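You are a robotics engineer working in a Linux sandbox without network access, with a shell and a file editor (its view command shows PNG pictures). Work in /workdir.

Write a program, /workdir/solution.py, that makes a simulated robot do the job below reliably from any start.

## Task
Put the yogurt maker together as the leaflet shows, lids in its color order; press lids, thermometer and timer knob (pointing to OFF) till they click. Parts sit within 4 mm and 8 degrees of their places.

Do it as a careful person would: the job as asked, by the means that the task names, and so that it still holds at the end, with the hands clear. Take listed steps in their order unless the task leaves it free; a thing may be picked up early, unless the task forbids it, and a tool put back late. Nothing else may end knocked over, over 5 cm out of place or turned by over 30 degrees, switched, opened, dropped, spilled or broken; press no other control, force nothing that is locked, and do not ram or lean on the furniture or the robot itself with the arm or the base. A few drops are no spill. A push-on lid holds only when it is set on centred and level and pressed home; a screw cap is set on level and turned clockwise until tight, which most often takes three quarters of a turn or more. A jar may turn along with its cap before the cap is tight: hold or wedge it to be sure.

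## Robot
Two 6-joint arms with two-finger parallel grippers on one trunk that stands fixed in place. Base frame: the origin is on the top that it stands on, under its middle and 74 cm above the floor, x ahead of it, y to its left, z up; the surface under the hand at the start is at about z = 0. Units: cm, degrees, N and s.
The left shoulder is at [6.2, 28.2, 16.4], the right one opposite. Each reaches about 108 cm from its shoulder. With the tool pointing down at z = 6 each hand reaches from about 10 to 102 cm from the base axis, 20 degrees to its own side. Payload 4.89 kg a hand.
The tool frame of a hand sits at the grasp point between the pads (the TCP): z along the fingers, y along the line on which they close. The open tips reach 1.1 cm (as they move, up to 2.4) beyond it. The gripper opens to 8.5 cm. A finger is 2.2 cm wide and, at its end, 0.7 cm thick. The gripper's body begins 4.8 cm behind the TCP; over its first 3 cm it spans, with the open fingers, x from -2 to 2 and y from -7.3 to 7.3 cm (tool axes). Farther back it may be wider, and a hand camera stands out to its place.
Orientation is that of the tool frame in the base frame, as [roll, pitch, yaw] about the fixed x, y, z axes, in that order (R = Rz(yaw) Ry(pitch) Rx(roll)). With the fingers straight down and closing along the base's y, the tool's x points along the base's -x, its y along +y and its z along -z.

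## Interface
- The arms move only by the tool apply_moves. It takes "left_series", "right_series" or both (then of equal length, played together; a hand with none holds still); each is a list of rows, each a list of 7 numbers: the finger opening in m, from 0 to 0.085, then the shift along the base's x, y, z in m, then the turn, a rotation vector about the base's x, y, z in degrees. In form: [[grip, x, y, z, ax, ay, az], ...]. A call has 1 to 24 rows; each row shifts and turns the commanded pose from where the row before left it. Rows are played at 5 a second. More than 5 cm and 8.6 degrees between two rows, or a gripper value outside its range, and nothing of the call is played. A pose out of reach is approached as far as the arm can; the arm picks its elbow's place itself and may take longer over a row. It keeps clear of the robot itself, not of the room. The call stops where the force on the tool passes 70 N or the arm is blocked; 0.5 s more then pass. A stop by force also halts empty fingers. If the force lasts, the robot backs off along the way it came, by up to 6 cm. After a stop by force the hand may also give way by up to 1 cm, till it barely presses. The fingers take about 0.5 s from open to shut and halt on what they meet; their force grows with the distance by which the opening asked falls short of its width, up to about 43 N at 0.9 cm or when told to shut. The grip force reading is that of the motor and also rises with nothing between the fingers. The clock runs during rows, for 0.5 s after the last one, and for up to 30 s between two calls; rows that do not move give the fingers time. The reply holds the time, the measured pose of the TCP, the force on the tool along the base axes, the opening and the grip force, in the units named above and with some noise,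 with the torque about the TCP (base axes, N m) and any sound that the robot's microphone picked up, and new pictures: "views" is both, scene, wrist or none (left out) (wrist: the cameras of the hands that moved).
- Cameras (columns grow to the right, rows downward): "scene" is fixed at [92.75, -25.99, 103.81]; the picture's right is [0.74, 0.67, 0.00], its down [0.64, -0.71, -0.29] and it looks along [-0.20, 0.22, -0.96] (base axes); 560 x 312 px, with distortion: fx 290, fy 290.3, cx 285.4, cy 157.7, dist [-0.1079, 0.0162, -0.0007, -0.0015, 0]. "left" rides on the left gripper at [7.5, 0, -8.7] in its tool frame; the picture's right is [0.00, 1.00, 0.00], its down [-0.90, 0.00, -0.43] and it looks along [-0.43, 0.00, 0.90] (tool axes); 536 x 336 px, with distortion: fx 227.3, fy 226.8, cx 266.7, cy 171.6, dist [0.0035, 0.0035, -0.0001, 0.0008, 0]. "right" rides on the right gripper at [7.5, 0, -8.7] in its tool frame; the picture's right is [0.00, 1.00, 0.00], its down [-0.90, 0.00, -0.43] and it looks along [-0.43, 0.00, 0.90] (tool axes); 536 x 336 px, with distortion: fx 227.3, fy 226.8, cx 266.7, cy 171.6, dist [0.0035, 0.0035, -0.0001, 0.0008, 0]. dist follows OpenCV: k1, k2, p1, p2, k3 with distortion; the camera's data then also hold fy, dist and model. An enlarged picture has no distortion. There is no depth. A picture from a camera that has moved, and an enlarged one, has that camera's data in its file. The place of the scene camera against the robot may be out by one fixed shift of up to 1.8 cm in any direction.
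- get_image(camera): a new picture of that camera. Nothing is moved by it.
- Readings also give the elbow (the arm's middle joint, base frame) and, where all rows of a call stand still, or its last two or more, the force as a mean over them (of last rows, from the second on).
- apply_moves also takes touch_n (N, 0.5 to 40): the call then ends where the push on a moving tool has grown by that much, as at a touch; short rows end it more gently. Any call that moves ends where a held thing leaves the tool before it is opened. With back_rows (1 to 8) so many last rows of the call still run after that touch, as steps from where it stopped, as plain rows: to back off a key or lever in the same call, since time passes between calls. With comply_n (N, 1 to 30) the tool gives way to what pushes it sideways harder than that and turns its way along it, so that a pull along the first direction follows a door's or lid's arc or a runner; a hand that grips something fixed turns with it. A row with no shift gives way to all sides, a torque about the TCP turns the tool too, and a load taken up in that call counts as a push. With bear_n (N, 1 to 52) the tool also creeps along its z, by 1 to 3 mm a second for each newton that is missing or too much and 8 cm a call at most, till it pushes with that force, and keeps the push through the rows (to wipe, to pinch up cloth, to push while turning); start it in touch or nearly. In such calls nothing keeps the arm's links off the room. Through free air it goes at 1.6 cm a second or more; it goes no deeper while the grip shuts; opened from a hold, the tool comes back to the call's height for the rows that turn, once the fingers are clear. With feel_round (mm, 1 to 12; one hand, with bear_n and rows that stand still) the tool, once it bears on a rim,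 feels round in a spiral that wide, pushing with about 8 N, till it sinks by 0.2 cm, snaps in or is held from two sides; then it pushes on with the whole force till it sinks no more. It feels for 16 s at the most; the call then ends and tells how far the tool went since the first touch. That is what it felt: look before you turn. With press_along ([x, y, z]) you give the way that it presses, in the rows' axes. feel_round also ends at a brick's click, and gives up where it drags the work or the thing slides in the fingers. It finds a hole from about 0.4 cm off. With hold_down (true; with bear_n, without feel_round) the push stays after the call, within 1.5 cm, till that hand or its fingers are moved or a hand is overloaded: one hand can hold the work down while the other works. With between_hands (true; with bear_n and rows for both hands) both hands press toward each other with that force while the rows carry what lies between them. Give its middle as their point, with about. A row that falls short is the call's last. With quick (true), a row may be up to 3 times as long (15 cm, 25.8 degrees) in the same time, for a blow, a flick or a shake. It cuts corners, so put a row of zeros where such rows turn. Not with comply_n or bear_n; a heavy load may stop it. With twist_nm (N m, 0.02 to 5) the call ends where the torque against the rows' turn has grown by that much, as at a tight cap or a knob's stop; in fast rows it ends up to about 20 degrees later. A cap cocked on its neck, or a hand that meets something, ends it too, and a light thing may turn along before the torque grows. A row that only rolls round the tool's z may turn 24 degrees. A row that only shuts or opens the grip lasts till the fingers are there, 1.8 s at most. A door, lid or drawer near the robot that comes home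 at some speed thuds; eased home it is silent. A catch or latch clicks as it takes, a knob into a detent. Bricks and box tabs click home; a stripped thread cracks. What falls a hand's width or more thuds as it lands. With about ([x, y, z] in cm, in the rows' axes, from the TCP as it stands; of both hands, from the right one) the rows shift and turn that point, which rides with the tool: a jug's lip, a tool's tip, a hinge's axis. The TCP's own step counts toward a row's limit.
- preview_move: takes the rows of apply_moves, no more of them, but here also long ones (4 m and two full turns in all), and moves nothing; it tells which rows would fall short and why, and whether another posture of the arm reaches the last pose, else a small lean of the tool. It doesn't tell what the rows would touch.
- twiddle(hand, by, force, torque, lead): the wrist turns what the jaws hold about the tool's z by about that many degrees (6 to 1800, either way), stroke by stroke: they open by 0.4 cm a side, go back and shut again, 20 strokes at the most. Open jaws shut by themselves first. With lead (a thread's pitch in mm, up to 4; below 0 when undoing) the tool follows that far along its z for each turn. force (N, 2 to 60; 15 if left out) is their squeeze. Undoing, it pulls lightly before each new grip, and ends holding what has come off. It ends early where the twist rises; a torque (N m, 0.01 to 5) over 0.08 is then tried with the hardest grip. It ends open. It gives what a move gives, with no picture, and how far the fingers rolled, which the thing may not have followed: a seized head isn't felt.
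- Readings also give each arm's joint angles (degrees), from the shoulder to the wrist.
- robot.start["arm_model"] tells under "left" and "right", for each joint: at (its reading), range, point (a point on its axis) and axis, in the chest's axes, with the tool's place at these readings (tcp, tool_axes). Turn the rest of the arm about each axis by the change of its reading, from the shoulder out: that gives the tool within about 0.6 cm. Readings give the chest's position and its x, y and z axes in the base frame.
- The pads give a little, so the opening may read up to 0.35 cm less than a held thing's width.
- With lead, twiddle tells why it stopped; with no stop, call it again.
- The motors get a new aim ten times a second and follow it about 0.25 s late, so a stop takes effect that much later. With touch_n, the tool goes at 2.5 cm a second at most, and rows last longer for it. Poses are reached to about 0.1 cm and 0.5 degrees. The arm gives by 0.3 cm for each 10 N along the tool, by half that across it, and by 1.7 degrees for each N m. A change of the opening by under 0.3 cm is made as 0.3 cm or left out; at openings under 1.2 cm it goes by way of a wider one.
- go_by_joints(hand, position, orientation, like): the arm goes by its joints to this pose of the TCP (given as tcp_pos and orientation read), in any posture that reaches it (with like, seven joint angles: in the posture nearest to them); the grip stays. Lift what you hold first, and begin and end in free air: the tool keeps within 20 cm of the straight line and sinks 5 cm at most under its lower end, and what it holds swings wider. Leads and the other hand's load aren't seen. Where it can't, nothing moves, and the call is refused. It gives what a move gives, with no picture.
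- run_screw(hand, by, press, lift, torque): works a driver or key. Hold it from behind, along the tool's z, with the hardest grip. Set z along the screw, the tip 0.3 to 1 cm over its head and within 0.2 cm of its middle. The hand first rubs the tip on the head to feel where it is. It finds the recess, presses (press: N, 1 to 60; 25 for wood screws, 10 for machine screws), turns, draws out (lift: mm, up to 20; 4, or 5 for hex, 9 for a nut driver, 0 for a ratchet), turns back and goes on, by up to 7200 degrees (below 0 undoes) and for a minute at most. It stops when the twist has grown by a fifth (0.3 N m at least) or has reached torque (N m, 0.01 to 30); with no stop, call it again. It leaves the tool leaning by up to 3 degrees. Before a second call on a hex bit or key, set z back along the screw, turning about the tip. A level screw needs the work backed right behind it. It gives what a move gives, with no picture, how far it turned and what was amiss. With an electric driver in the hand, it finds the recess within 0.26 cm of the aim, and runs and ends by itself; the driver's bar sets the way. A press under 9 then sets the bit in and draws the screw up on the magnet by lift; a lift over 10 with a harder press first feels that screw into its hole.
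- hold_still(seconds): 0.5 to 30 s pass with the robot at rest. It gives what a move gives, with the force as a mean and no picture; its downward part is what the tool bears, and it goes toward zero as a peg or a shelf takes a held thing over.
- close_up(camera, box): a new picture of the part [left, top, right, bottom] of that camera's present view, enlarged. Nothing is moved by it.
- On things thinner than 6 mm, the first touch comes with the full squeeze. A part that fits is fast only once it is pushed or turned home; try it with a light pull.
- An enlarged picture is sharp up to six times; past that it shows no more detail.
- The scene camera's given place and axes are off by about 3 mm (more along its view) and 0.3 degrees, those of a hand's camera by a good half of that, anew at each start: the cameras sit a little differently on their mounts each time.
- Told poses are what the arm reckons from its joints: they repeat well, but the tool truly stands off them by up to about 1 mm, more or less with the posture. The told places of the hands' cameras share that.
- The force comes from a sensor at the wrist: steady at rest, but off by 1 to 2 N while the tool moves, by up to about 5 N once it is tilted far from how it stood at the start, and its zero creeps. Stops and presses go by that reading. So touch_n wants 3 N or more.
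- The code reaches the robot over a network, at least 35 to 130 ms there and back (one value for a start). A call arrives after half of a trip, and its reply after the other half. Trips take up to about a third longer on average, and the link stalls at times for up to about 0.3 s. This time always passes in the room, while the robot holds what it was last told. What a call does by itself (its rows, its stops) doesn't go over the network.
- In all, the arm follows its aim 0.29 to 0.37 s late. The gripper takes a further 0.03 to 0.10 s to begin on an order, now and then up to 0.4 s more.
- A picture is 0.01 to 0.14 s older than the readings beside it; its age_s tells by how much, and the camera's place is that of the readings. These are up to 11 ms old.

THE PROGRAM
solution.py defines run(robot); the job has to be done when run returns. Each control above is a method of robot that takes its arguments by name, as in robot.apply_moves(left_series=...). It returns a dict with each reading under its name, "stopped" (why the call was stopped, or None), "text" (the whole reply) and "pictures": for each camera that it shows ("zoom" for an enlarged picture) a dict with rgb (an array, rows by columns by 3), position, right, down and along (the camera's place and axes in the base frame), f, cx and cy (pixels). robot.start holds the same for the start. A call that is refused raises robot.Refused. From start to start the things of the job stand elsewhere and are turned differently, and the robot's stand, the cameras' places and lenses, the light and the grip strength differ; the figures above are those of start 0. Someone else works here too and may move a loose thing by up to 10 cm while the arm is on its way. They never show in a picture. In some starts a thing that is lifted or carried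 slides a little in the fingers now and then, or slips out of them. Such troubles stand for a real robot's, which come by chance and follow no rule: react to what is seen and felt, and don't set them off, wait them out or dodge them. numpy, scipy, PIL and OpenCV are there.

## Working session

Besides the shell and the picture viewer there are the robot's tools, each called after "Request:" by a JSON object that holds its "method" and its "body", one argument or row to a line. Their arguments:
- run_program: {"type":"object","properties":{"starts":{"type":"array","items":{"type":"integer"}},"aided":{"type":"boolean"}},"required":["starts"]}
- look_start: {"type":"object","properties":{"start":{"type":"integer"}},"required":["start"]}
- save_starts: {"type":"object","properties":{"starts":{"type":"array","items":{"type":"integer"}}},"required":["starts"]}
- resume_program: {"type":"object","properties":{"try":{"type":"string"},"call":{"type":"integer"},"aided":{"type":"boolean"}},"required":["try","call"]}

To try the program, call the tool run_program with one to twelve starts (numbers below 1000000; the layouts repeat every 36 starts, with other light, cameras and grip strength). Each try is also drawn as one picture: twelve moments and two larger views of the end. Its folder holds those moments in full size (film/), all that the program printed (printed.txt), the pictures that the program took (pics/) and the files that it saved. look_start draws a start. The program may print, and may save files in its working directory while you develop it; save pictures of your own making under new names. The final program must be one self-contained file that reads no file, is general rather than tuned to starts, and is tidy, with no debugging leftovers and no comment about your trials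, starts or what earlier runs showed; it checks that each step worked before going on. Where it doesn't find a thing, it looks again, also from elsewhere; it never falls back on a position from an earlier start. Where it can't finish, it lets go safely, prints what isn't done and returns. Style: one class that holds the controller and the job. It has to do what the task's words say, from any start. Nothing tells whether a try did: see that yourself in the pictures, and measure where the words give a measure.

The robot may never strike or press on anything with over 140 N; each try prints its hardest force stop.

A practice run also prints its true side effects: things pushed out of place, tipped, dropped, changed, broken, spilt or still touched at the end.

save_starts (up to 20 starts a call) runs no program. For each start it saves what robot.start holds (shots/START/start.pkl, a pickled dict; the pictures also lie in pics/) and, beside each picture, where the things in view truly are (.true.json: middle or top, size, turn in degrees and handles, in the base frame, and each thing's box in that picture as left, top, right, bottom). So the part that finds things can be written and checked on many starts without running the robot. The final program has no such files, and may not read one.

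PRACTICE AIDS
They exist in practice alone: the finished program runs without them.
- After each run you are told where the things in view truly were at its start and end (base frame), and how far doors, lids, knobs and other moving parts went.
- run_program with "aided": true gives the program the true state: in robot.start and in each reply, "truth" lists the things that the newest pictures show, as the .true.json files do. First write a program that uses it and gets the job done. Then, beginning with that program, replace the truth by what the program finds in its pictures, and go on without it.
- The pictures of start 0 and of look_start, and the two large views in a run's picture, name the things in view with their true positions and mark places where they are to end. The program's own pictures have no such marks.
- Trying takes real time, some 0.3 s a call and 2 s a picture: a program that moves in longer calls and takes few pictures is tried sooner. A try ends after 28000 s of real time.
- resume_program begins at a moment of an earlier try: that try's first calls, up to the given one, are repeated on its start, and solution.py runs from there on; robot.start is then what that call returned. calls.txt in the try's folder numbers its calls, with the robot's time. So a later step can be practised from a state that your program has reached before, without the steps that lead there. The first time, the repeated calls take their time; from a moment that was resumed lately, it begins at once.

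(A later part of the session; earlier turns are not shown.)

```bash
cd /workdir && cat src/10_head.py src/20_move.py
```

```text
"""Puts the yogurt maker together: knob, rack, jars, lids, cover, thermometer.

The hand cameras find each part by its known outline. A held part is measured in
the fingers and its seat is measured below it before the part is set down.
Lengths are in cm, angles in degrees, poses are 4 x 4 matrices.
"""
from types import SimpleNamespace

import cv2
import numpy as np
from scipy.ndimage import gaussian_filter1d
from scipy.optimize import least_squares
from scipy.spatial.transform import Rotation

UP = np.array([0.0, 0.0, 1.0])
SIDE = {"left": 1, "right": -1}
OTHER = {"left": "right", "right": "left"}
CAMERA = np.array([7.5, 0.0, -8.7])

# The base's frame has its origin under the middle of the well, with x to the
# right and y to the back for someone who faces the panel.
TRAY_Z, WELL_Z, PANEL_Z, LEDGE_Z, RIM_Z = 0.5, 2.2, 4.0, 5.0, 5.7
SHAFT = (7.5, -10.8)
LABELS = {"red": (-11.0, -6.65), "yellow": (-6.42, -2.07), "blue": (-1.83, 2.53)}
PANEL_EDGES = [((a + 0.3, -10.9, b - 0.3, -10.9), (0, 1), colour) for colour, (a, b) in LABELS.items()] + [
    ((-11, -12.1, -11, -11.2), (-1, 0), "red"), ((2.53, -12.1, 2.53, -11.2), (1, 0), "blue"),
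    ((-11, -9.1, 11, -9.1), (0, 1), "dark"), ((3, -12.41, 11, -12.41), (0, -1), "dark"),
    ((-11.4, -10.8, -11.4, -9.3), (-1, 0), "dark"), ((11.4, -12.2, 11.4, -9.3), (1, 0), "dark")]
HOLES = [(x, y) for x in (-7.2, 0.0, 7.2) for y in (3.9, -3.9)]
PIN_R, SHAFT_H = 0.2, 0.9
HOLE_R, PLATE_H, POST_H = 2.53, 2.22, 4.6
KNOB_R, KNOB_H = 1.37, 1.75
JAR_R, JAR_H, MOUTH_R = 2.4, 6.8, 2.063
LID_R, LID_H = 2.62, 1.22
FACE_R, FACE_H, LID_0, LID_F, HUB_H, TICK_0, TICK_1, TICK_W = 2.6, 1.2, 0.0, 0.05, 0.06, 1.06, 1.39, 0.04
COVER_H, HANDLE_R, HANDLE_H = 5.55, 1.44, 7.65
GROMMET_X, GROMMET_R, GROMMET_H = 7.2, 0.88, 6.0
HEAD_R, HEAD_H, STEM_R, STEM_L, NEEDLE_AT = 1.695, 1.2, 0.16, 3.8, 166.0
HOLDER_R, HOLDER_H, BORE_R = 0.8, 4.3, 0.255

# Width between the pads, opening, and heights of the finger tips and of the part's top.
GRASP = {"knob": (2.7, 4.2, 0.35, KNOB_H), "rack": (2.7, 5.4, 1.1, PLATE_H),
         "jar": (4.8, 6.3, JAR_H - 3.0, JAR_H), "cover": (2.9, 5.0, COVER_H + 0.45, HANDLE_H),
         "thermometer": (3.4, 5.0, -1.1, 0.0), **{c: (5.3, 6.6, 0.25, LID_H) for c in LABELS}}
STOCK = {"right": {"knob": 1, "rack": 1, "jar": 6},
         "left": {"cover": 1, **{colour: 2 for colour in LABELS}, "thermometer": 1, "holder": 1}}
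LEAST_SCORE = {"knob": 0.6, "thermometer": 0.2}
CRUISE_Z, WRIST_RANGE = 21.0, 165.0

# What is more inside an edge than outside it, as weights of red, green, blue.
TINT = {"any": (0, 0, 0), "line": (0.33, 0.34, 0.33), "light": (0.33, 0.34, 0.33),
        "dark": (-0.33, -0.34, -0.33), "green": (-1, 1, 0), "red": (0.7, -0.7, 0),
        "yellow": (0.4, 0.4, -0.8), "blue": (-0.5, -0.5, 1)}


def turn(axis, angle):
    return Rotation.from_euler(axis, angle, degrees=True).as_matrix()


def frame(position=(0, 0, 0), rotation=None, yaw=0.0):
    pose = np.eye(4)
    pose[:3, :3] = turn("z", yaw) if rotation is None else rotation
    pose[:3, 3] = position
    return pose


def carry(pose, points):
    return np.asarray(points, float) @ pose[:3, :3].T + pose[:3, 3]


def heading(vector):
    return float(np.degrees(np.arctan2(vector[1], vector[0])))


def wrap(angle):
    return (angle + 180.0) % 360.0 - 180.0


def tilt(pose):
    return float(np.degrees(np.arccos(np.clip(pose[2, 2], -1, 1))))


def apart(a, b):
    """The level distance between two poses."""
    return float(np.linalg.norm(a[:2, 3] - b[:2, 3]))


def ramp(x, low, high):
    return np.clip((x - low) / (high - low), 0, 1)


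def downward(yaw):
    """The tool's rotation with the fingers straight down; at 0 the camera is on the robot's side."""
    return turn("z", yaw) @ np.diag([-1.0, 1.0, -1.0])


def tip_reach(gap):
    """How far the finger tips stand beyond the TCP at an opening."""
    return float(np.interp(gap, [0, 3, 5, 6.5, 8.5], [2.42, 2.36, 2.1, 1.77, 1.08]))




def lifted(pose, height):
    return frame((0, 0, height)) @ pose


class YogurtMakerJob:
    """Controller and job. A step that fails raises RuntimeError and is tried again."""

    def __init__(self, robot):
        self.robot, self.reply, self.hand = robot, robot.start, "right"
        self.grip = {hand: 8.5 for hand in SIDE}
        self.mount = {hand: np.eye(4) for hand in SIDE}
        self.lens = {hand: self.make_view(hand, robot.start["pictures"][hand], self.tool(hand), 8.5) for hand in SIDE}
        self.base = SimpleNamespace(kind="base", pose=None)
        self.loose, self.fitted, self.snapped = [], [], False

    # ---------------------------------------------------------------- moving

    def tool(self, hand=None):
        hand = hand or self.hand
        return frame(self.reply[hand + "_tcp_pos"], turn("xyz", self.reply[hand + "_orientation"]))

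    def gap(self):
        return self.reply[self.hand + "_finger_gap"]

    def play(self, steps, **options):
        """Plays steps of shift (cm) and turn; tells why they stopped, if they did."""
        rows = [[self.grip[self.hand] / 100, *(float(x) / 100 for x in step[:3]), *map(float, step[3:])]
                for step in steps]
        for first in range(0, len(rows), 24):
            self.reply = self.robot.apply_moves(**{self.hand + "_series": rows[first:first + 24]}, **options)
            self.snapped |= any(line.startswith("heard") and ("snap" in line or "click" in line)
                                for line in self.reply["text"].splitlines())
            if self.reply["stopped"]:
                break
        return self.reply["stopped"]

    def yaw(self, pose):
        """The yaw of a tool pose, within the turn that the working hand's wrist can make."""
        middle = -15 * SIDE[self.hand]
        return wrap(heading(pose[:3, 1]) - 90 - middle) + middle

    def strain(self, pose):
        """By how much the wrist would have to turn past its range for a tool pose."""
        ahead, inward = pose[0, 3] - 6.2, 42 - SIDE[self.hand] * pose[1, 3]
        swing = np.degrees(np.arctan2(inward, ahead) - np.arcsin(min(1, 13.3 / np.hypot(ahead, inward))))
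        return max(0.0, abs(swing + SIDE[self.hand] * self.yaw(pose)) - WRIST_RANGE)

    def steps(self, start, end, pace):
        """A straight way between two poses that keeps the wrist within its range."""
        yaw, shift = self.yaw(start), end[:3, 3] - start[:3, 3]
        spin = self.yaw(end) - yaw
        first = turn("z", -yaw) @ start[:3, :3]
        lean = Rotation.from_matrix(turn("z", -yaw - spin) @ end[:3, :3] @ first.T).as_rotvec(degrees=True)
        count = int(max(np.linalg.norm(shift) / pace, np.hypot(spin, np.linalg.norm(lean)) / 8)) + 1
        way = [Rotation.from_euler("z", yaw + t * spin, degrees=True) * Rotation.from_rotvec(t * lean, degrees=True)
               for t in np.linspace(0, 1, count + 1)]
        return [[*shift / count, *(b * a.inv()).as_rotvec(degrees=True)] for a, b in zip(way, way[1:])]

    def go(self, *poses, pace=4.0, exact=False):
        """Moves through free air by way of some poses."""
        steps = []
        for start, end in zip((self.tool(), *poses), poses):
            steps += self.steps(start, end, pace) + [[0] * 6]
        for _ in range(3 if exact else 1):
            if self.play(steps):
                raise RuntimeError("the arm was stopped: " + self.reply["stopped"])
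            steps = self.steps(self.tool(), poses[-1], pace) + [[0] * 6]
            if np.linalg.norm(steps[0][:3]) < 0.04 and np.linalg.norm(steps[0][3:]) < 0.25:
                break
        if np.linalg.norm(self.tool()[:3, 3] - poses[-1][:3, 3]) > 1.0:
            raise RuntimeError("a pose is out of reach")

    def travel(self, goal, exact=False):
        """Goes to a pose: up, across above everything, and down."""
        here = self.tool()
        if apart(here, goal) < 1.5 and abs(self.yaw(here) - self.yaw(goal)) < 10:
            return self.go(goal, exact=exact)
        over = [lifted(pose, CRUISE_Z - pose[2, 3]) for pose in (here, goal) if pose[2, 3] < CRUISE_Z - 0.5]
        return self.go(*over, goal, exact=exact)

    def feel(self, goal, force=4.0, pace=0.3):
        """Moves to a pose unless something is touched on the way; tells how much of the way is left."""
        self.play(self.steps(self.tool(), goal, pace), touch_n=force)
        return float(self.tool()[2, 3] - goal[2, 3])

    def fingers(self, opening):
        self.grip[self.hand] = float(np.clip(opening, 0, 8.5))
        self.play([[0] * 6] * 3)

    def home(self, hand):
        return frame((52, 30 * SIDE[hand], 36), downward(0))

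    def use(self, hand):
        """Makes a hand the working one, with the other out of its way."""
        if hand != self.hand:
            self.travel(frame((48, 42 * SIDE[self.hand], 36), downward(0)))
            self.hand = hand
```

```bash
cd /workdir && cat src/30_shapes.py src/40_sight.py
```

```text
    # ---------------------------------------------------------------- shapes

    @staticmethod
    def ring(radius, z, centre=(0, 0), count=40):
        """Points, tangents and outward directions of a level circle."""
        a = (np.arange(count) + 0.5) * 2 * np.pi / count
        out = np.stack([np.cos(a), np.sin(a), 0 * a], 1)
        return np.array([*centre, z]) + radius * out, np.cross(UP, out), out

    @staticmethod
    def line(start, end, out, spacing):
        start, end = np.array(start, float), np.array(end, float)
        length = np.linalg.norm(end - start)
        count = max(1, int(round(length / spacing)))
        points = start + np.outer((np.arange(count) + 0.5) / count, end - start)
        return points, np.tile((end - start) / length, (count, 1)), np.tile(out, (count, 1))

    def oblong(self, x0, x1, y0, y1, z, spacing, corner=0.2):
        sides = [self.line((x0 + corner, y, z), (x1 - corner, y, z), (0.0, s, 0.0), spacing)
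                 for y, s in ((y0, -1), (y1, 1))]
        sides += [self.line((x, y0 + corner, z), (x, y1 - corner, z), (s, 0.0, 0.0), spacing)
                  for x, s in ((x0, -1), (x1, 1))]
        return tuple(np.concatenate(a) for a in zip(*sides))

    @staticmethod
    def wall_shown(curve, eye):
        return np.einsum("ij,ij->i", curve[2], eye - curve[0]) > 0

    @staticmethod
    def only(curve, keep):
        return tuple(a[keep] for a in curve)

    def skirt(self, curve, eye, depth):
        """The outline of a wall that hangs from a curve: its foot where it faces the eye."""
        return curve[0] - np.outer(self.wall_shown(curve, eye) * depth, UP), curve[1], curve[2]

    def flanks(self, radius, z0, z1, eye, centre=(0, 0), spacing=0.25):
        """The two straight outlines of an upright cylinder."""
        d = eye[:2] - centre
        swing = np.arccos(min(1.0, radius / max(np.linalg.norm(d), 1e-6)))
        sides = []
        for a in np.arctan2(d[1], d[0]) + np.array([-swing, swing]):
            out = np.array([np.cos(a), np.sin(a), 0.0])
            foot = np.array([*centre, 0.0]) + radius * out
            sides.append(self.line(foot + z0 * UP, foot + z1 * UP, out, spacing))
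        both = tuple(np.concatenate(a) for a in zip(*sides))
        return self.only(both, np.full(len(both[0]), np.linalg.norm(d) > 0.2 * abs(eye[2] - z1)))

    def drum(self, radius, z0, z1, eye, centre=(0, 0), count=40, fillet=0.0, face=False):
        """The outline of an upright cylinder with rounded edges; with face, all its nearer end too."""
        near, far, sign = (z1, z0, 1) if eye[2] > (z0 + z1) / 2 else (z0, z1, -1)
        end = self.ring(radius - fillet, near - sign * fillet, centre, count)
        points, tangents, outs = self.skirt(end, eye, near - far - 2 * sign * fillet)
        normals = np.cross(tangents, eye - points) * sign
        points = points + fillet * normals / np.linalg.norm(normals, axis=1, keepdims=True)
        curves = [(points, tangents, outs), self.flanks(radius, z0 + fillet, z1 - fillet, eye, centre)]
        if face:
            edge = self.ring(radius - 0.3 * fillet, near - 0.3 * sign * fillet, centre, count)
            curves.append(self.only(edge, self.wall_shown(edge, eye)))
        return tuple(np.concatenate(a) for a in zip(*curves))

    def outline(self, kind, eye):
        """The edges of a part as seen from an eye in its frame: points, tangents, outsides, tints."""
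        if kind == "base":
            inner = self.oblong(-11.6, 11.6, -8.1, 8.1, RIM_Z, 0.8, 0.8)
            curves = [(self.skirt(self.oblong(-11.99, 11.99, -8.49, 8.49, RIM_Z, 0.8, 0.4), eye, 0.7), "green"),
                      (self.skirt((inner[0], inner[1], -inner[2]), eye, 0.55), "green")]
            hidden = -8.5 - max(0.0, eye[1] + 8.5) * (RIM_Z - PANEL_Z) / (eye[2] - RIM_Z) - 0.2
            for (x0, y0, x1, y1), out, tint in PANEL_EDGES:
                edge = self.line((x0, y0, PANEL_Z - 0.02), (x1, y1, PANEL_Z - 0.02), (*out, 0.0), 0.45)
                curves.append((self.only(edge, edge[0][:, 1] < hidden), tint))
        elif kind == "shaft":
            curves = [(self.ring(PIN_R, SHAFT_H, count=24), "any")]
        elif kind == "rack":
            rims = [self.ring(HOLE_R, PLATE_H, hole, 28) for hole in HOLES]
            rims = [(p, t, -o) for p, t, o in rims] + [self.oblong(-10.6, 10.6, -7.1, 7.1, PLATE_H, 0.7)]
            curves = [(self.only(c, ~self.wall_shown(c, eye)), "any") for c in rims]
        elif kind == "knob":
            curves = [(self.drum(KNOB_R, 0, KNOB_H, eye, fillet=0.25), "dark"),
                      (self.oblong(0.075, 1.31, -0.156, 0.156, KNOB_H - 0.01, 0.06, 0.08), "light")]
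        elif kind == "jar":
            curves = [(self.ring(MOUTH_R, JAR_H, count=60), "line")]
        elif kind in LABELS:
            face = self.ring(FACE_R, FACE_H, count=60)
            curves = [(self.drum(LID_R, LID_0, LID_H, eye, count=60, fillet=LID_F), kind),
                      (self.only(face, self.wall_shown(face, eye)), "light")]
        elif kind == "cover":
            curves = [(self.drum(HANDLE_R, COVER_H - 0.15, HANDLE_H, eye, fillet=0.2), "green"),
                      (self.drum(GROMMET_R, COVER_H, GROMMET_H, eye, (GROMMET_X, 0)), "dark")]
        elif kind == "holder":
            curves = [(self.flanks(HOLDER_R, 0.6, HOLDER_H - 0.3, eye), "dark"),
                      (self.ring(BORE_R, HOLDER_H, count=16), "dark"),
                      (self.ring(HOLDER_R, HOLDER_H, count=20), "any")]
        elif kind == "dial":
            curves = [(self.ring(0.16, HUB_H, count=16), "dark")]
            for angle in np.arange(-45, 226, 22.5):
                tick = self.oblong(TICK_0, TICK_1, -TICK_W, TICK_W, 0.0, 0.08, 0.02)
                curves.append((tuple(a @ turn("z", angle).T for a in tick), "dark"))
        else:
            stem = self.flanks(STEM_R, -HEAD_H - STEM_L + 0.3, -HEAD_H - 0.1, eye, spacing=0.2)
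            if eye[2] > -HEAD_H:
                behind = (-HEAD_H - stem[0][:, 2]) / (eye[2] - stem[0][:, 2]) * np.linalg.norm(eye[:2])
                stem = self.only(stem, behind > HEAD_R + 0.2)
            curves = [(self.drum(HEAD_R, -HEAD_H, 0, eye, fillet=0.1, face=True), "any"), (stem, "any")]
        points, tangents, outs = (np.concatenate([c[k] for c, _ in curves]) for k in range(3))
        return points, tangents, outs, np.concatenate([np.full(len(c[0]), t, object) for c, t in curves])

    def patches(self, kind):
        """Places on a part that show (+1) or lack (-1) a colour, in groups of equal weight."""
        def disc(radius, z, centre=(0, 0)):
            return np.concatenate([self.ring(radius * k, z, centre, n)[0] for k, n in ((0.35, 3), (0.75, 8))])

        def round_(radius, z, centre=(0, 0)):
            return self.ring(radius, z, centre, 12)[0]

        if kind == "base":
            groups = [(self.oblong(-11.8, 11.8, -8.3, 8.3, RIM_Z, 2.5)[0], "green", 1),
                      (self.oblong(-10.6, 10.6, -7.1, 7.1, RIM_Z, 4)[0], "green", -1),
                      (self.line((3, -11.6, PANEL_Z), (11, -11.6, PANEL_Z), UP, 1.5)[0], "green", 1)]
            return groups + [(self.line((a, -11.65, PANEL_Z), (b, -11.65, PANEL_Z), UP, 0.9)[0], colour, 1)
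                             for colour, (a, b) in LABELS.items()]
        if kind == "rack":
            plate = [(x, y, PLATE_H) for x in (-10, -3.6, 3.6, 10) for y in (-6.4, -3.9, 3.9, 6.4)]
            plate += [(x, 0, PLATE_H) for x in (-9.5, -7.2, 0, 7.2, 9.5)]
            holes = np.concatenate([self.ring(1.7, PLATE_H, hole, 4)[0] for hole in HOLES])
            return [(np.array(plate), "hole", -1), (holes, "hole", 1)]
        if kind == "knob":
            return [(disc(KNOB_R, KNOB_H), "dark", 1), (round_(KNOB_R + 1.0, KNOB_H), "dark", -1),
                    (self.line((0.3, 0, KNOB_H), (1.3, 0, KNOB_H), UP, 0.25)[0], "line", 1)]
        if kind == "jar":
            return [(self.ring(MOUTH_R, JAR_H, count=28)[0], "line", 1),
                    (self.ring(MOUTH_R, JAR_H, count=20)[0], "line", 1), (round_(1.4, JAR_H), "line", -1)]
        if kind in LABELS:
            return [(disc(LID_R, LID_H), kind, 1), (round_(LID_R - 0.35, LID_H), kind, 1),
                    (round_(LID_R + 0.9, LID_H), kind, -1)]
        if kind == "cover":
            return [(disc(HANDLE_R, HANDLE_H), "green", 1), (round_(HANDLE_R + 1.6, HANDLE_H), "green", -1),
                    (self.ring(0.62, GROMMET_H, (GROMMET_X, 0), 8)[0], "dark", 1),
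                    (round_(GROMMET_R + 0.8, GROMMET_H, (GROMMET_X, 0)), "dark", -1)]
        if kind == "holder":
            return [(self.ring(0.08, HOLDER_H, count=3)[0], "spot", 1), (round_(0.56, HOLDER_H), "spot", -1)]
        return []

    # ---------------------------------------------------------------- seeing

    def make_view(self, hand, picture, tool, gap):
        """A picture with its camera, the tool's pose and a mask of what the fingers leave free."""
        axes = np.stack([picture["right"], picture["down"], picture["along"]], 1)
        view = SimpleNamespace(
            hand=hand, rgb=np.asarray(picture["rgb"], np.float32), tool=tool, gap=gap,
            told=frame(picture["position"], Rotation.from_matrix(axes).as_matrix()),
            focal=np.array([picture["f"], picture.get("fy", picture["f"])]),
            centre=np.array([picture["cx"], picture["cy"]]), dist=picture.get("dist"))
        view.pose = view.told @ self.mount[hand]
        view.free = np.zeros(view.rgb.shape[:2], np.uint8)
        view.free[2:-2, 2:-2] = 1
        tip, half = tip_reach(gap), gap / 2
        for side in (-1, 1):
            for x, y0, y1, z0, z1 in ((1.2, half - 0.1, half + 0.85, tip - 4, tip + 0.1),
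                                      (1.0, half, half + 1.35, tip - 4, tip - 0.8),
                                      (1.8, half - 0.1, half + 3.4, -5.2, tip - 3.9), (1.8, 0, 8, -7, -5)):
                self.hide(view, carry(tool, [(a, side * b, c) for a in (-x, x) for b in (y0, y1) for c in (z0, z1)]))
        return view

    def hide(self, view, points):
        """Marks the picture as not to be trusted within the hull of some points."""
        pixels = np.clip(self.project(view, points), -4000, 4000).astype(np.int32)
        cv2.fillConvexPoly(view.free, cv2.convexHull(pixels), 0)

    @staticmethod
    def project(view, points, pose=None):
        pose = view.pose if pose is None else pose
        local = (points - pose[:3, 3]) @ pose[:3, :3]
        flat = local[..., :2] / np.maximum(local[..., 2:], 0.5)
        if view.dist is not None:
            k1, k2, p1, p2 = view.dist[:4]
            x, y = np.clip(flat[..., 0], -3, 3), np.clip(flat[..., 1], -3, 3)
            r2 = x * x + y * y
            gain = 1 + k1 * r2 + k2 * r2 * r2
            flat = np.stack([x * gain + 2 * p1 * x * y + p2 * (r2 + 2 * x * x),
                             y * gain + 2 * p2 * x * y + p1 * (r2 + 2 * y * y)], -1)
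        return flat * view.focal + view.centre

    @staticmethod
    def sample(image, pixels):
        pixels = np.asarray(pixels, np.float32)
        flat = pixels.reshape(len(pixels), -1, 2)
        values = cv2.remap(image, flat[..., 0], flat[..., 1], cv2.INTER_LINEAR)
        return values.reshape(pixels.shape[:-1] + image.shape[2:])

    def plan_view(self, view, place, xs, ys):
        """The picture laid out on the x-y plane of a pose, and where it can be trusted."""
        points = carry(place, np.stack([*np.meshgrid(xs, ys), np.zeros((len(ys), len(xs)))], -1))
        pixels = self.project(view, points)
        ratio = view.focal[0] * (xs[1] - xs[0]) / abs((view.pose[:3, 3] - place[:3, 3]) @ place[:3, 2])
        rgb = cv2.GaussianBlur(view.rgb, (0, 0), 0.4 * ratio) if ratio > 1.5 else view.rgb
        return self.sample(rgb, pixels), self.sample(view.free, pixels).astype(np.float32)

    @staticmethod
    def cue(name, rgb, cell):
        """How much each cell of a plan view shows a colour or a kind of mark, from 0 to 1."""
        log = np.log(cv2.GaussianBlur(rgb, (0, 0), 0.6) + 8)
        a, b, level = log[..., 0] - log[..., 1], log[..., 2] - log[..., 1], log.mean(2)
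        if name == "green":
            return ramp(-a - b, 0.06, 0.13) * ramp(b - a, -0.3, -0.18)
        if name == "red":
            return ramp(a + b, 0.06, 0.18) * ramp(a, 0.1, 0.2)
        if name == "blue":
            return ramp(b - a, 0.13, 0.24)
        if name == "yellow":
            return ramp(a - b, 0.15, 0.28) * ramp(-0.5 * b - a, -0.02, 0.04)
        if name in ("cos", "sin"):
            gx, gy = cv2.Sobel(log, -1, 1, 0) / 8, cv2.Sobel(log, -1, 0, 1) / 8
            power = (gx * gx + gy * gy).mean(2) + 0.018 ** 2
            field = (gx * gx - gy * gy if name == "cos" else 2 * gx * gy).mean(2) / power
            return cv2.GaussianBlur(field, (0, 0), 0.7)
        width, operation, low, high = {"line": (0.8, cv2.MORPH_TOPHAT, 0.04, 0.16),
                                       "spot": (1.0, cv2.MORPH_BLACKHAT, 0.15, 0.5),
                                       "hole": (6.5, cv2.MORPH_BLACKHAT, 0.1, 0.3),
                                       "dark": (4.6, cv2.MORPH_BLACKHAT, 0.25, 0.55)}[name]
        size = 2 * int(round(width / cell / 2)) + 1
        kernel = cv2.getStructuringElement(cv2.MORPH_ELLIPSE if size < 15 else cv2.MORPH_RECT, (size, size))
        return ramp(cv2.morphologyEx(level, operation, kernel), low, high)

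    def search(self, views, kind, stances, centre, reach, count=1):
        """The best matches of a part about a centre, as (score, pose); stances give height and rotation."""
        cell, rim = (0.25, 20) if kind in ("base", "rack") else (0.125, 9 if kind == "cover" else 6)
        inner, pad = int(reach / cell), int(rim / cell)
        size, steps = 2 * inner + 1, np.arange(-inner - pad, inner + pad + 1) * cell
        plans, layers = {}, {}

        def layer(k, level, name):
            if (k, level) not in plans:
                plans[k, level] = self.plan_view(views[k], frame((*centre[:2], level * 0.2)), steps, steps)
            if (k, level, name) not in layers:
                rgb, free = plans[k, level]
                values = self.cue(name, rgb, cell)
                if name in ("cos", "sin"):
                    layers[k, level, name] = values * cv2.erode(free, np.ones((5, 5)))
                else:
                    layers[k, level, name] = (2 * values - 1) * free
            return layers[k, level, name]

        def add(total, k, point, name, weight):
            column, row = np.round(point[:2] / cell).astype(int) + pad
            window = layer(k, int(round(point[2] / 0.2)), name)[row:row + size, column:column + size]
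            total += np.float32(weight) * window

        groups = self.patches(kind)
        best, which = np.full((size, size), -9, np.float32), np.zeros((size, size), int)
        for index, stance in enumerate(stances):
            total = np.zeros((size, size), np.float32)
            for k, view in enumerate(views):
                for points, name, sign in groups:
                    for point in carry(stance, points):
                        add(total, k, point, name, sign / len(points))
                eye = view.pose[:3, 3] - (*centre[:2], 0)
                points, tangents = self.outline(kind, carry(np.linalg.inv(stance), eye))[:2]
                pick = np.linspace(0, len(points) - 1, 40 if cell < 0.2 else 70).astype(int)
                for point, tangent in zip(carry(stance, points[pick]), tangents[pick] @ stance[:3, :3].T):
                    flat = tangent[:2] - tangent[2] * (eye - point)[:2] / (eye - point)[2]
                    angle = 2 * np.arctan2(flat[1], flat[0])
                    add(total, k, point, "cos", -np.cos(angle) / len(pick))
                    add(total, k, point, "sin", -np.sin(angle) / len(pick))
            which[total > best] = index
            best = np.maximum(best, total)
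        best /= len(views) * (len(groups) + 1)
        found = []
        for _ in range(count):
            row, column = np.unravel_index(np.argmax(best), best.shape)
            shift = (centre[0] + (column - inner) * cell, centre[1] + (row - inner) * cell, 0)
            found.append((float(best[row, column]), frame(shift) @ stances[which[row, column]]))
            cv2.circle(best, (int(column), int(row)), int(2.0 / cell), -9, -1)
        return found

    def trace(self, view, kind, pose, reach):
        """Looks for the part's edges in a picture, within a reach (cm) of where a pose puts them."""
        points, tangents, outs, tints = self.outline(kind, carry(np.linalg.inv(pose), view.pose[:3, 3]))
        pixels = self.project(view, carry(pose, points))
        along = self.project(view, carry(pose, points + 0.01 * tangents)) - pixels
        outward = self.project(view, carry(pose, points + 0.01 * outs)) - pixels
        along /= np.linalg.norm(along, axis=1, keepdims=True) + 1e-9
        across = along[:, ::-1] * (1, -1)
        across *= np.where(np.sum(across * outward, 1, keepdims=True) < 0, -1, 1)
        scale = view.focal[0] / np.linalg.norm(carry(pose, points.mean(0)) - view.pose[:3, 3])
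        span, ridge = max(reach * scale, 1.5), max(0.09 * scale, 1.0)
        margin = 3 * (ridge if kind == "jar" else 0.9)
        offsets = np.arange(-int(2 * (span + margin)), int(2 * (span + margin)) + 1) * 0.5
        grid = (pixels[:, None, None] + offsets[None, :, None, None] * across[:, None, None]
                + np.array([-1.2, 0, 1.2])[None, None, :, None] * along[:, None, None])
        profiles = self.sample(view.rgb, grid).mean(2)
        free = self.sample(view.free, grid[:, :, 1]).astype(np.float32)
        seen = free[:, np.abs(offsets) <= 2].min(1) > 0
        weights = np.array([TINT[t] for t in tints], np.float32)
        hued = np.isin(tints, [*LABELS, "green"])
        profiles[hued] *= 130 / (profiles[hued].mean(2, keepdims=True) + 15)
        if kind == "jar":
            response = -ridge ** 2 * gaussian_filter1d(profiles, 2 * ridge, 1, order=2, truncate=5) * 4
        else:
            response = -gaussian_filter1d(profiles, 1.8, 1, order=1) * 2
        response = np.where((tints == "any")[:, None], np.sqrt(np.mean(response ** 2, 2)),
                            np.einsum("nsc,nc->ns", response, weights))
        peak = np.zeros_like(response, bool)
        peak[:, 1:-1] = (response[:, 1:-1] > response[:, :-2]) & (response[:, 1:-1] >= response[:, 2:])
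        peak &= (np.abs(offsets) <= span) & (cv2.erode(free, np.ones((1, 5))) > 0)
        merit = np.sqrt(np.maximum(response, 0)) * peak * np.exp(-0.7 * (offsets / span) ** 2)
        rows, k = np.arange(len(points)), np.clip(np.argmax(merit, 1), 1, len(offsets) - 2)
        before, top, after = (response[rows, k + d] for d in (-1, 0, 1))
        offset = offsets[k] + 0.25 * (after - before) / np.maximum(2 * top - before - after, 1e-6)
        trust = ramp(top, 1.0, 3.5) * (merit[rows, k] > 0) * seen
        offset = np.where(trust > 0, offset, 0)
        return SimpleNamespace(points=points, across=across, found=pixels + offset[:, None] * across,
                               trust=trust, seen=seen, offset=offset, scale=scale, tints=tints)

    def refine(self, views, kind, start, freedom, axes=np.eye(3), reaches=(0.45, 0.25, 0.12), mount=False):
        """Fits a part's pose to its edges in some pictures, and on request the camera's mount too.

        freedom gives the expected shift along and turn about each of the axes. The result holds
        the pose, the share of the outline that is in view and the share of that which was found.
        """
        spread = np.array([*freedom, *[0.17 * mount] * 6], float)
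        loose = spread > 0

        def unpack(x):
            full = np.zeros(12)
            full[loose] = x * spread[loose]
            spin = Rotation.from_rotvec(axes @ full[3:6], degrees=True).as_matrix()
            pose = frame(start[:3, 3] + axes @ full[:3], spin @ start[:3, :3])
            return pose, frame(full[6:9], Rotation.from_rotvec(full[9:], degrees=True).as_matrix())

        def misfit(x):
            pose, camera = unpack(x)
            errors = []
            for view, t in zip(views, traces):
                pixels = self.project(view, carry(pose, t.points), view.told @ camera if mount else None)
                error = np.sum((pixels - t.found) * t.across, 1) / (0.5 * reach * t.scale * 0.5 + 0.15)
                errors.append(t.trust * np.sign(error) * np.sqrt(np.log1p(error * error)))
            return np.concatenate(errors + [0.5 * x])

        x = np.zeros(loose.sum())
        for reach in (*reaches, None):
            pose, camera = unpack(x)
            if mount:
                for view in views:
                    view.pose = view.told @ camera
            traces = [self.trace(view, kind, pose, reach or reaches[-1]) for view in views]
            if reach:
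                x = least_squares(misfit, x, method="lm", xtol=1e-4, ftol=1e-5, max_nfev=300).x
        seen = np.concatenate([t.seen for t in traces])
        hits = np.concatenate([t.trust * (np.abs(t.offset) < max(1.0, 0.06 * t.scale)) for t in traces])
        return SimpleNamespace(pose=pose, mount=camera, seen=seen.mean(), match=hits.sum() / max(seen.sum(), 1))
```

```bash
cd /workdir && cat src/45_find.py src/50_job.py
```

```text
    def look(self, at=None, span=0.0):
        """A picture of the working hand's camera, if wanted enlarged to a span (cm) about a point."""
        hand, lens, zoom = self.hand, self.lens[self.hand], 1.0
        if at is not None:
            camera = self.tool() @ np.linalg.inv(lens.tool) @ lens.told
            size = np.array(lens.free.shape[::-1], float)
            zoom = min(size[1] * np.linalg.norm(at - camera[:3, 3]) / (span * lens.focal[1]), 3.0)
        if zoom > 1.15:
            half = size / (2 * zoom)
            middle = np.clip(self.project(lens, np.asarray(at), camera), half, size - half)
            box = np.round([*(middle - half), *(middle + half)]).astype(int).tolist()
            picture = self.robot.close_up(camera=hand, box=box)["pictures"]["zoom"]
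        else:
            picture = self.robot.get_image(camera=hand)["pictures"][hand]
        return self.make_view(hand, picture, self.tool(), self.gap())

    def close_look(self, kind, pose):
        return self.look(carry(pose, (0, 0, GRASP[kind][3])), {"rack": 30, "cover": 30, "knob": 5}.get(kind, 7.5))

    @staticmethod
    def stances(kind, z=TRAY_Z):
        """The ways in which a part may rest on a surface."""
        if kind == "thermometer":
            rests = ((90, HEAD_R), (68, 2.05), (160, 0.6))
            return [frame((0, 0, z + HOLDER_H + HEAD_H - 0.1)), frame((0, 0, z), turn("y", 180))] + [
                frame((0, 0, z + height), turn("z", yaw) @ turn("y", lean))
                for lean, height in rests for yaw in np.arange(0, 360, 8 if lean < 100 else 20)]
        span, step = {"base": (360, 3), "rack": (180, 3), "cover": (360, 2.5), "knob": (360, 12)}.get(kind, (1, 1))
        return [frame((0, 0, z), yaw=yaw) for yaw in np.arange(0, span, step)]

    def measure(self, views, kind, guess, reach=0.45):
        """The pose of a part that rests near a guess, or None if it isn't there."""
        freedom = (1, 1, 0, 0, 0, {"base": 3, "rack": 3, "cover": 3, "knob": 10}.get(kind, 0))
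        if kind == "thermometer" and tilt(guess) > 10:
            freedom = (1, 1, 0.3, 8, 8, 8)
        fit = self.refine(views, kind, guess, freedom, reaches=(reach, 0.3, 0.2, 0.12))
        self.note("measure", kind, views, fit)
        return fit.pose if fit.match > 0.5 and fit.seen > 0.1 else None

    def note(self, *what):
        pass

    def find_base(self):
        views = []
        for self.hand in ("left", "right"):
            self.go(self.home(self.hand))
            views.append(self.look())
        score, self.base.pose = self.search(views, "base", self.stances("base", 0.0), (57, 0), 22)[0]
        for hand, far in zip(("left", "right"), views):
            self.use(hand)
            near = []
            for yaw in (0, 110, -110):
                self.travel(frame((*self.base.pose[:2, 3], CRUISE_Z), downward(yaw)))
                near.append(self.look())
            fit = self.refine(near + [far], "base", self.base.pose, (1, 1, 0, 0, 0, 3),
                              reaches=(0.8, 0.8, 0.5, 0.5, 0.3, 0.15, 0.1), mount=True)
            self.note("calibrate", "base", near, fit)
            self.base.pose, self.mount[hand] = fit.pose, fit.mount

    def survey(self, hand):
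        """Lists the parts that lie loose on a hand's side of the base."""
        self.use(hand)
        centre = self.base.pose[:2, 3] + (4, 30 * SIDE[hand])
        views = []
        for shift, yaw in (((-2, -4), 0), ((3, 0), 60)):
            self.travel(frame((centre[0] + shift[0], centre[1] + shift[1] * SIDE[hand], 29), downward(yaw * SIDE[hand])))
            views.append(self.look())
        self.loose = [part for part in self.loose if part.hand != hand]
        for kind, count in STOCK[hand].items():
            count -= sum(part.kind == kind for part in self.fitted)
            for score, pose in self.search(views, kind, self.stances(kind), centre, 22, count):
                self.note("survey %.2f" % score, kind, views, SimpleNamespace(pose=pose, match=0, seen=0))
                if score > LEAST_SCORE.get(kind, 0.5):
                    self.loose.append(SimpleNamespace(kind=kind, pose=pose, hand=hand))
                    if kind in LABELS or kind == "cover":
                        for view in views:
                            self.hide_part(view, kind, pose)

    def hide_part(self, view, kind, pose):
        top = self.bulk(kind)
        self.hide(view, carry(pose, np.concatenate([top, top * (1.03, 1.03, kind == "rack")])))

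    # ---------------------------------------------------------------- room

    def bulk(self, kind):
        """Points on the upper edges of a part."""
        if kind == "base":
            curves = [self.oblong(-12, 12, -8.5, 8.5, RIM_Z, 0.5), self.oblong(-11.6, 11.6, -8.1, 8.1, RIM_Z, 0.5)]
        elif kind == "rack":
            curves = [self.oblong(-10.6, 10.6, -7.1, 7.1, PLATE_H, 0.5)]
            curves += [self.ring(0.7, POST_H, (x, 0), 8) for x in (-3.6, 3.6)]
        elif kind == "cover":
            curves = [self.oblong(-11.4, 11.4, -7.9, 7.9, COVER_H, 0.5), self.ring(HANDLE_R, HANDLE_H)]
        elif kind == "thermometer":
            curves = [self.ring(HEAD_R, 0), self.ring(HEAD_R, -HEAD_H), self.line(-UP, -5 * UP, UP, 0.4)]
        else:
            curves = [self.ring(*{"knob": (KNOB_R, KNOB_H), "jar": (JAR_R, JAR_H),
                                  "holder": (HOLDER_R, HOLDER_H)}.get(kind, (LID_R, LID_H)))]
        return np.concatenate([curve[0] for curve in curves])

    def obstacles(self, *but):
        things = [self.base] + self.loose + self.fitted
        return np.concatenate([carry(t.pose, self.bulk(t.kind)) for t in things if not any(t is b for b in but)])

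    @staticmethod
    def clearance(tool, opening, points):
        """The least distance of the gripper from some points, on its way to a pose along its own axis."""
        x, y, z = carry(np.linalg.inv(tool), points).T
        half, tip = opening / 2, tip_reach(opening - 1.3)
        boxes = ((-1.1, 1.1, 0, half + 0.8, tip), (-1.1, 1.1, 0, half + 1.3, tip - 1), (-2, 2, 0, half + 3.2, tip - 4),
                 (-2, 2, 0, 7.3, -4.8), (-4.2, 4.2, 0, 4.2, -7.8), (3, 10.5, 0, 3, -6.5))
        least = 9.0
        for x0, x1, y0, y1, front in boxes:
            outside = np.stack([np.maximum(x0 - x, x - x1), np.abs(y) - y1, z - front])
            least = min(least, np.min(np.linalg.norm(np.maximum(outside, 0), axis=0) + np.minimum(outside.max(0), 0)))
        return float(least)

    # ---------------------------------------------------------------- handling

    @staticmethod
    def grasp_pose(kind, pose, yaw):
        width, _, tips, _ = GRASP[kind]
        return frame(carry(pose, (0, 0, tips)) + tip_reach(width) * UP, downward(yaw))

    def plan(self, part, seat):
        """The hand's yaws for taking a part and for setting it on its seat, with the most room."""
        kind, opening = part.kind, GRASP[part.kind][1]
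        points = self.obstacles(part)

        def merit(pose, yaw, spare):
            tool = self.grasp_pose(kind, pose, yaw)
            room = self.clearance(tool, opening - spare, points)
            return min(room, 0.3) * 4 + min(room, 1.2) - abs(yaw) / 400 - self.strain(tool)

        if kind == "jar" or kind in LABELS:
            yaws = np.arange(-150.0, 151, 5)
            return max(yaws, key=lambda a: merit(part.pose, a, 0)), max(yaws, key=lambda a: merit(seat, a, 0.5))
        own, wanted = heading(part.pose[:3, 0]), heading(seat[:3, 0])
        across = {"rack": (0, 180), "knob": (75, 105, 255, 285), "cover": (180,)}.get(kind, np.arange(0, 360, 10))
        pairs = [(wrap(own + a), wrap(wanted + a + flip)) for a in across for flip in ((0, 180) if kind == "rack" else (0,))]
        return max(pairs, key=lambda p: merit(part.pose, p[0], 0) + merit(seat, p[1], 0.5))

    def sight(self, part, yaw):
        """Measures a loose part from above it, wherever it has got to within the picture."""
        kind = part.kind
        _, _, tips, top = GRASP[kind]
        big = kind in ("rack", "cover")
        self.travel(lifted(self.grasp_pose(kind, part.pose, yaw), top - tips + (12 if big else 7)))
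        view = self.look(carry(part.pose, (0, 0, top)), 30 if big else 14)
        stances = [frame((0, 0, part.pose[2, 3]))] if kind == "thermometer" else self.stances(kind, part.pose[2, 3])
        score, pose = self.search([view], kind, stances, part.pose[:2, 3], 2)[0]
        part.pose = self.need(self.measure([view], kind, pose), f"the {kind} is not where it was")

    @staticmethod
    def need(value, trouble):
        if value is None or value is False:
            raise RuntimeError(trouble)
        return value

    def pick(self, part, seat):
        """Takes a part; gives its pose in the tool's frame and the yaw for setting it down."""
        kind = part.kind
        width, opening, tips, top = GRASP[kind]
        self.grip[self.hand] = opening
        self.sight(part, self.plan(part, seat)[0])
        yaw, final = self.plan(part, seat)
        self.go(lifted(self.grasp_pose(kind, part.pose, yaw), top - tips + 1.0), exact=True)
        part.pose = self.need(self.measure([self.close_look(kind, part.pose)], kind, part.pose), f"the {kind} has moved")
        left = self.feel(self.grasp_pose(kind, part.pose, yaw))
        self.need(left < 0.25, f"the fingers met something at the {kind}")
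        self.fingers(width - 1.0)
        print("grasp", kind, "yaws", round(yaw), round(final), "left", round(left, 2), "gap", self.gap(), self.reply[self.hand + "_grip_force"])
        self.need(abs(self.gap() - width) < 0.4, f"the {kind} is not between the pads")
        part.pose = self.need(self.measure([self.close_look(kind, part.pose)], kind, part.pose), f"the {kind} is held askew")
        held = np.linalg.inv(self.tool()) @ part.pose
        self.go(lifted(self.tool(), 2), pace=1.0)
        return held, final

    def in_hand(self, kind, held):
        """The pose of the held part in the tool's frame now, since it may have slid."""
        self.need(abs(self.gap() - GRASP[kind][0]) < 0.5, f"the {kind} slipped out")
        view = self.close_look(kind, self.tool() @ held)
        spin, axes = {"knob": 8, "cover": 2, "rack": 1}.get(kind, 0), view.tool[:3, :3]
        fit = self.refine([view], kind, view.tool @ held, (0.3, 0.1, 0, 0, 0, spin), axes)
        self.note("in hand", kind, [view], fit)
        if fit.match < 0.7 or apart(fit.pose, view.tool @ held) > 0.1:
            fits = [self.refine([view], kind, view.tool @ frame((0, 0, slide)) @ held, (0.3, 0.1, 0.5, 1, 5, spin), axes)
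                    for slide in (0, 0.4, 0.8, 1.2)]
            fit = max(fits, key=lambda f: f.match)
            self.note("SLID", kind, [view], fit)
        return np.linalg.inv(view.tool) @ fit.pose

    def aim(self, kind, held, seat, yaw):
        """The tool's pose that puts a held part on a seat, with about the given yaw."""
        pose = seat @ np.linalg.inv(held)
        spin = wrap(yaw - self.yaw(pose))
        if kind == "rack":
            spin = 180 * round(spin / 180)
        elif kind != "jar" and kind not in LABELS:
            spin = 0
        return seat @ frame(yaw=spin) @ np.linalg.inv(held)

    def push(self, most):
        """Pushes down ever harder, till something snaps or the force (N) is reached, and eases off."""
        rest = self.reply[self.hand + "_wrist_force"][2]
        start = self.tool()
        for count in range(14):
            if self.snapped or self.reply[self.hand + "_wrist_force"][2] - rest > most:
                break
            stopped = self.play([[0, 0, -0.1, 0, 0, 0]] * 2)
            if stopped:
                break
        print("push", count, round(self.tool()[2, 3] - start[2, 3], 2), self.reply[self.hand + "_wrist_force"], self.snapped)
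        self.play([[0, 0, 0.05 * count, 0, 0, 0]] * 4)

    def press(self, pose, top):
        """Presses on a part's top with the shut finger tips."""
        self.go(lifted(self.tool(), 2.5))
        self.fingers(0)
        pad = frame(carry(pose, (0, 0, top)) + tip_reach(0) * UP, self.tool()[:3, :3])
        self.go(lifted(pad, 1.0), exact=True)
        print("tips touch", round(self.feel(lifted(pad, -0.6), pace=0.2) - 0.6, 2))
        self.push(50)

    def find_seat(self, kind, held, host, place):
        """Measures the part that the held one goes onto; gives the seat."""
        seat = host.pose @ place
        view = self.look() if host.kind in ("base", "rack", "cover") else self.close_look(host.kind, host.pose)
        free, pose = view.free.copy(), view.tool @ held
        if kind != "cover":
            self.hide_part(view, kind, pose)
        if kind == "rack":
            windows = np.zeros_like(free)
            for hole in HOLES:
                rim = self.project(view, carry(pose, self.ring(HOLE_R - 0.3, PLATE_H - 0.15, hole)[0]))
                cv2.fillConvexPoly(windows, rim.astype(np.int32), 1)
            view.free |= free & windows
        host.pose = self.need(self.measure([view], host.kind, host.pose), f"the {host.kind} is not where it was")
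        seat = host.pose @ place
        if kind == "knob":
            seat = self.need(self.measure([self.look(seat[:3, 3], 6)], "shaft", seat, 0.3), "the shaft is not in sight")
            print("shaft in base", carry(np.linalg.inv(host.pose), seat[:3, 3]))
        return seat

    def put(self, part, held, yaw, host, place, entry):
        kind = part.kind
        snaps = kind in LABELS or kind in ("knob", "thermometer")
        goal = self.aim(kind, held, host.pose @ place, yaw)
        self.travel(lifted(goal, entry + 4) @ frame((-3.5, 0, 0)))
        new = self.in_hand(kind, held)
        print("held", held[:3, 3], "->", new[:3, 3], Rotation.from_matrix(new[:3, :3] @ held[:3, :3].T).as_rotvec(degrees=True), "gap", self.gap())
        held = new
        seat = self.find_seat(kind, held, host, place)
        goal = self.aim(kind, held, seat, yaw)
        self.go(lifted(goal, entry + 4), lifted(goal, entry + 0.7), exact=True)
        self.snapped = False
        left = self.feel(lifted(goal, -0.6)) - 0.6
        print("put", kind, "left", round(left, 2), self.reply[self.hand + "_wrist_force"], self.reply[self.hand + "_ft_torque"])
        if left > 0.5:
            self.play([[0] * 6] * 3, bear_n=10, feel_round=3)
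            print("felt", self.tool()[:3, 3] - goal[:3, 3])
        if snaps:
            self.push(12)
        part.pose = self.tool() @ held
        self.fingers(GRASP[kind][1] - 0.5)
        if snaps and not self.snapped:
            self.press(part.pose, GRASP[kind][3])
        self.go(lifted(self.tool(), 8))
        pose = self.measure([self.close_look(kind, seat)], kind, seat)
        part.pose = seat if pose is None else pose
        print("placed", kind, carry(np.linalg.inv(seat), part.pose[:3, 3]), "snapped", self.snapped)
        self.loose = [p for p in self.loose if p is not part]
        self.fitted.append(part)

    def fit(self, kind, host, place, entry):
        hand = "right" if kind in STOCK["right"] else "left"
        self.use(hand)
        for _ in range(4):
            try:
                if not any(p.kind == kind for p in self.loose):
                    self.survey(hand)
                part = self.need(min((p for p in self.loose if p.kind == kind), default=None,
                                     key=lambda p: apart(p.pose, self.base.pose)), f"no {kind} is in sight")
                held, yaw = self.pick(part, host.pose @ place)
                self.put(part, held, yaw, host, place, entry)
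                return part
            except RuntimeError as trouble:
                print("TROUBLE", trouble)
                self.fingers(GRASP[kind][1])
                self.go(lifted(self.tool(), 5))
                self.survey(hand)
        raise RuntimeError("gave up on " + kind)

    def run(self):
        self.find_base()
        base = self.base
        self.fit("knob", base, frame((*SHAFT, PANEL_Z), yaw=180), 0.9)
        rack = self.fit("rack", base, frame((0, 0, WELL_Z)), LEDGE_Z - WELL_Z + 0.7)
        jars = [self.fit("jar", rack, frame((*hole, 0)), 3.5) for hole in HOLES]
        for jar, colour in zip(jars, ["red", "red", "yellow", "yellow", "blue", "blue"]):
            self.fit(colour, jar, frame((0, 0, JAR_H - 1.0)), 1.0)
        cover = self.fit("cover", base, frame((0, 0, LEDGE_Z)), 4.5)
        self.fit("thermometer", cover, frame((GROMMET_X, 0, GROMMET_H + HEAD_H)), STEM_L)


def run(robot):
    YogurtMakerJob(robot).run()
```

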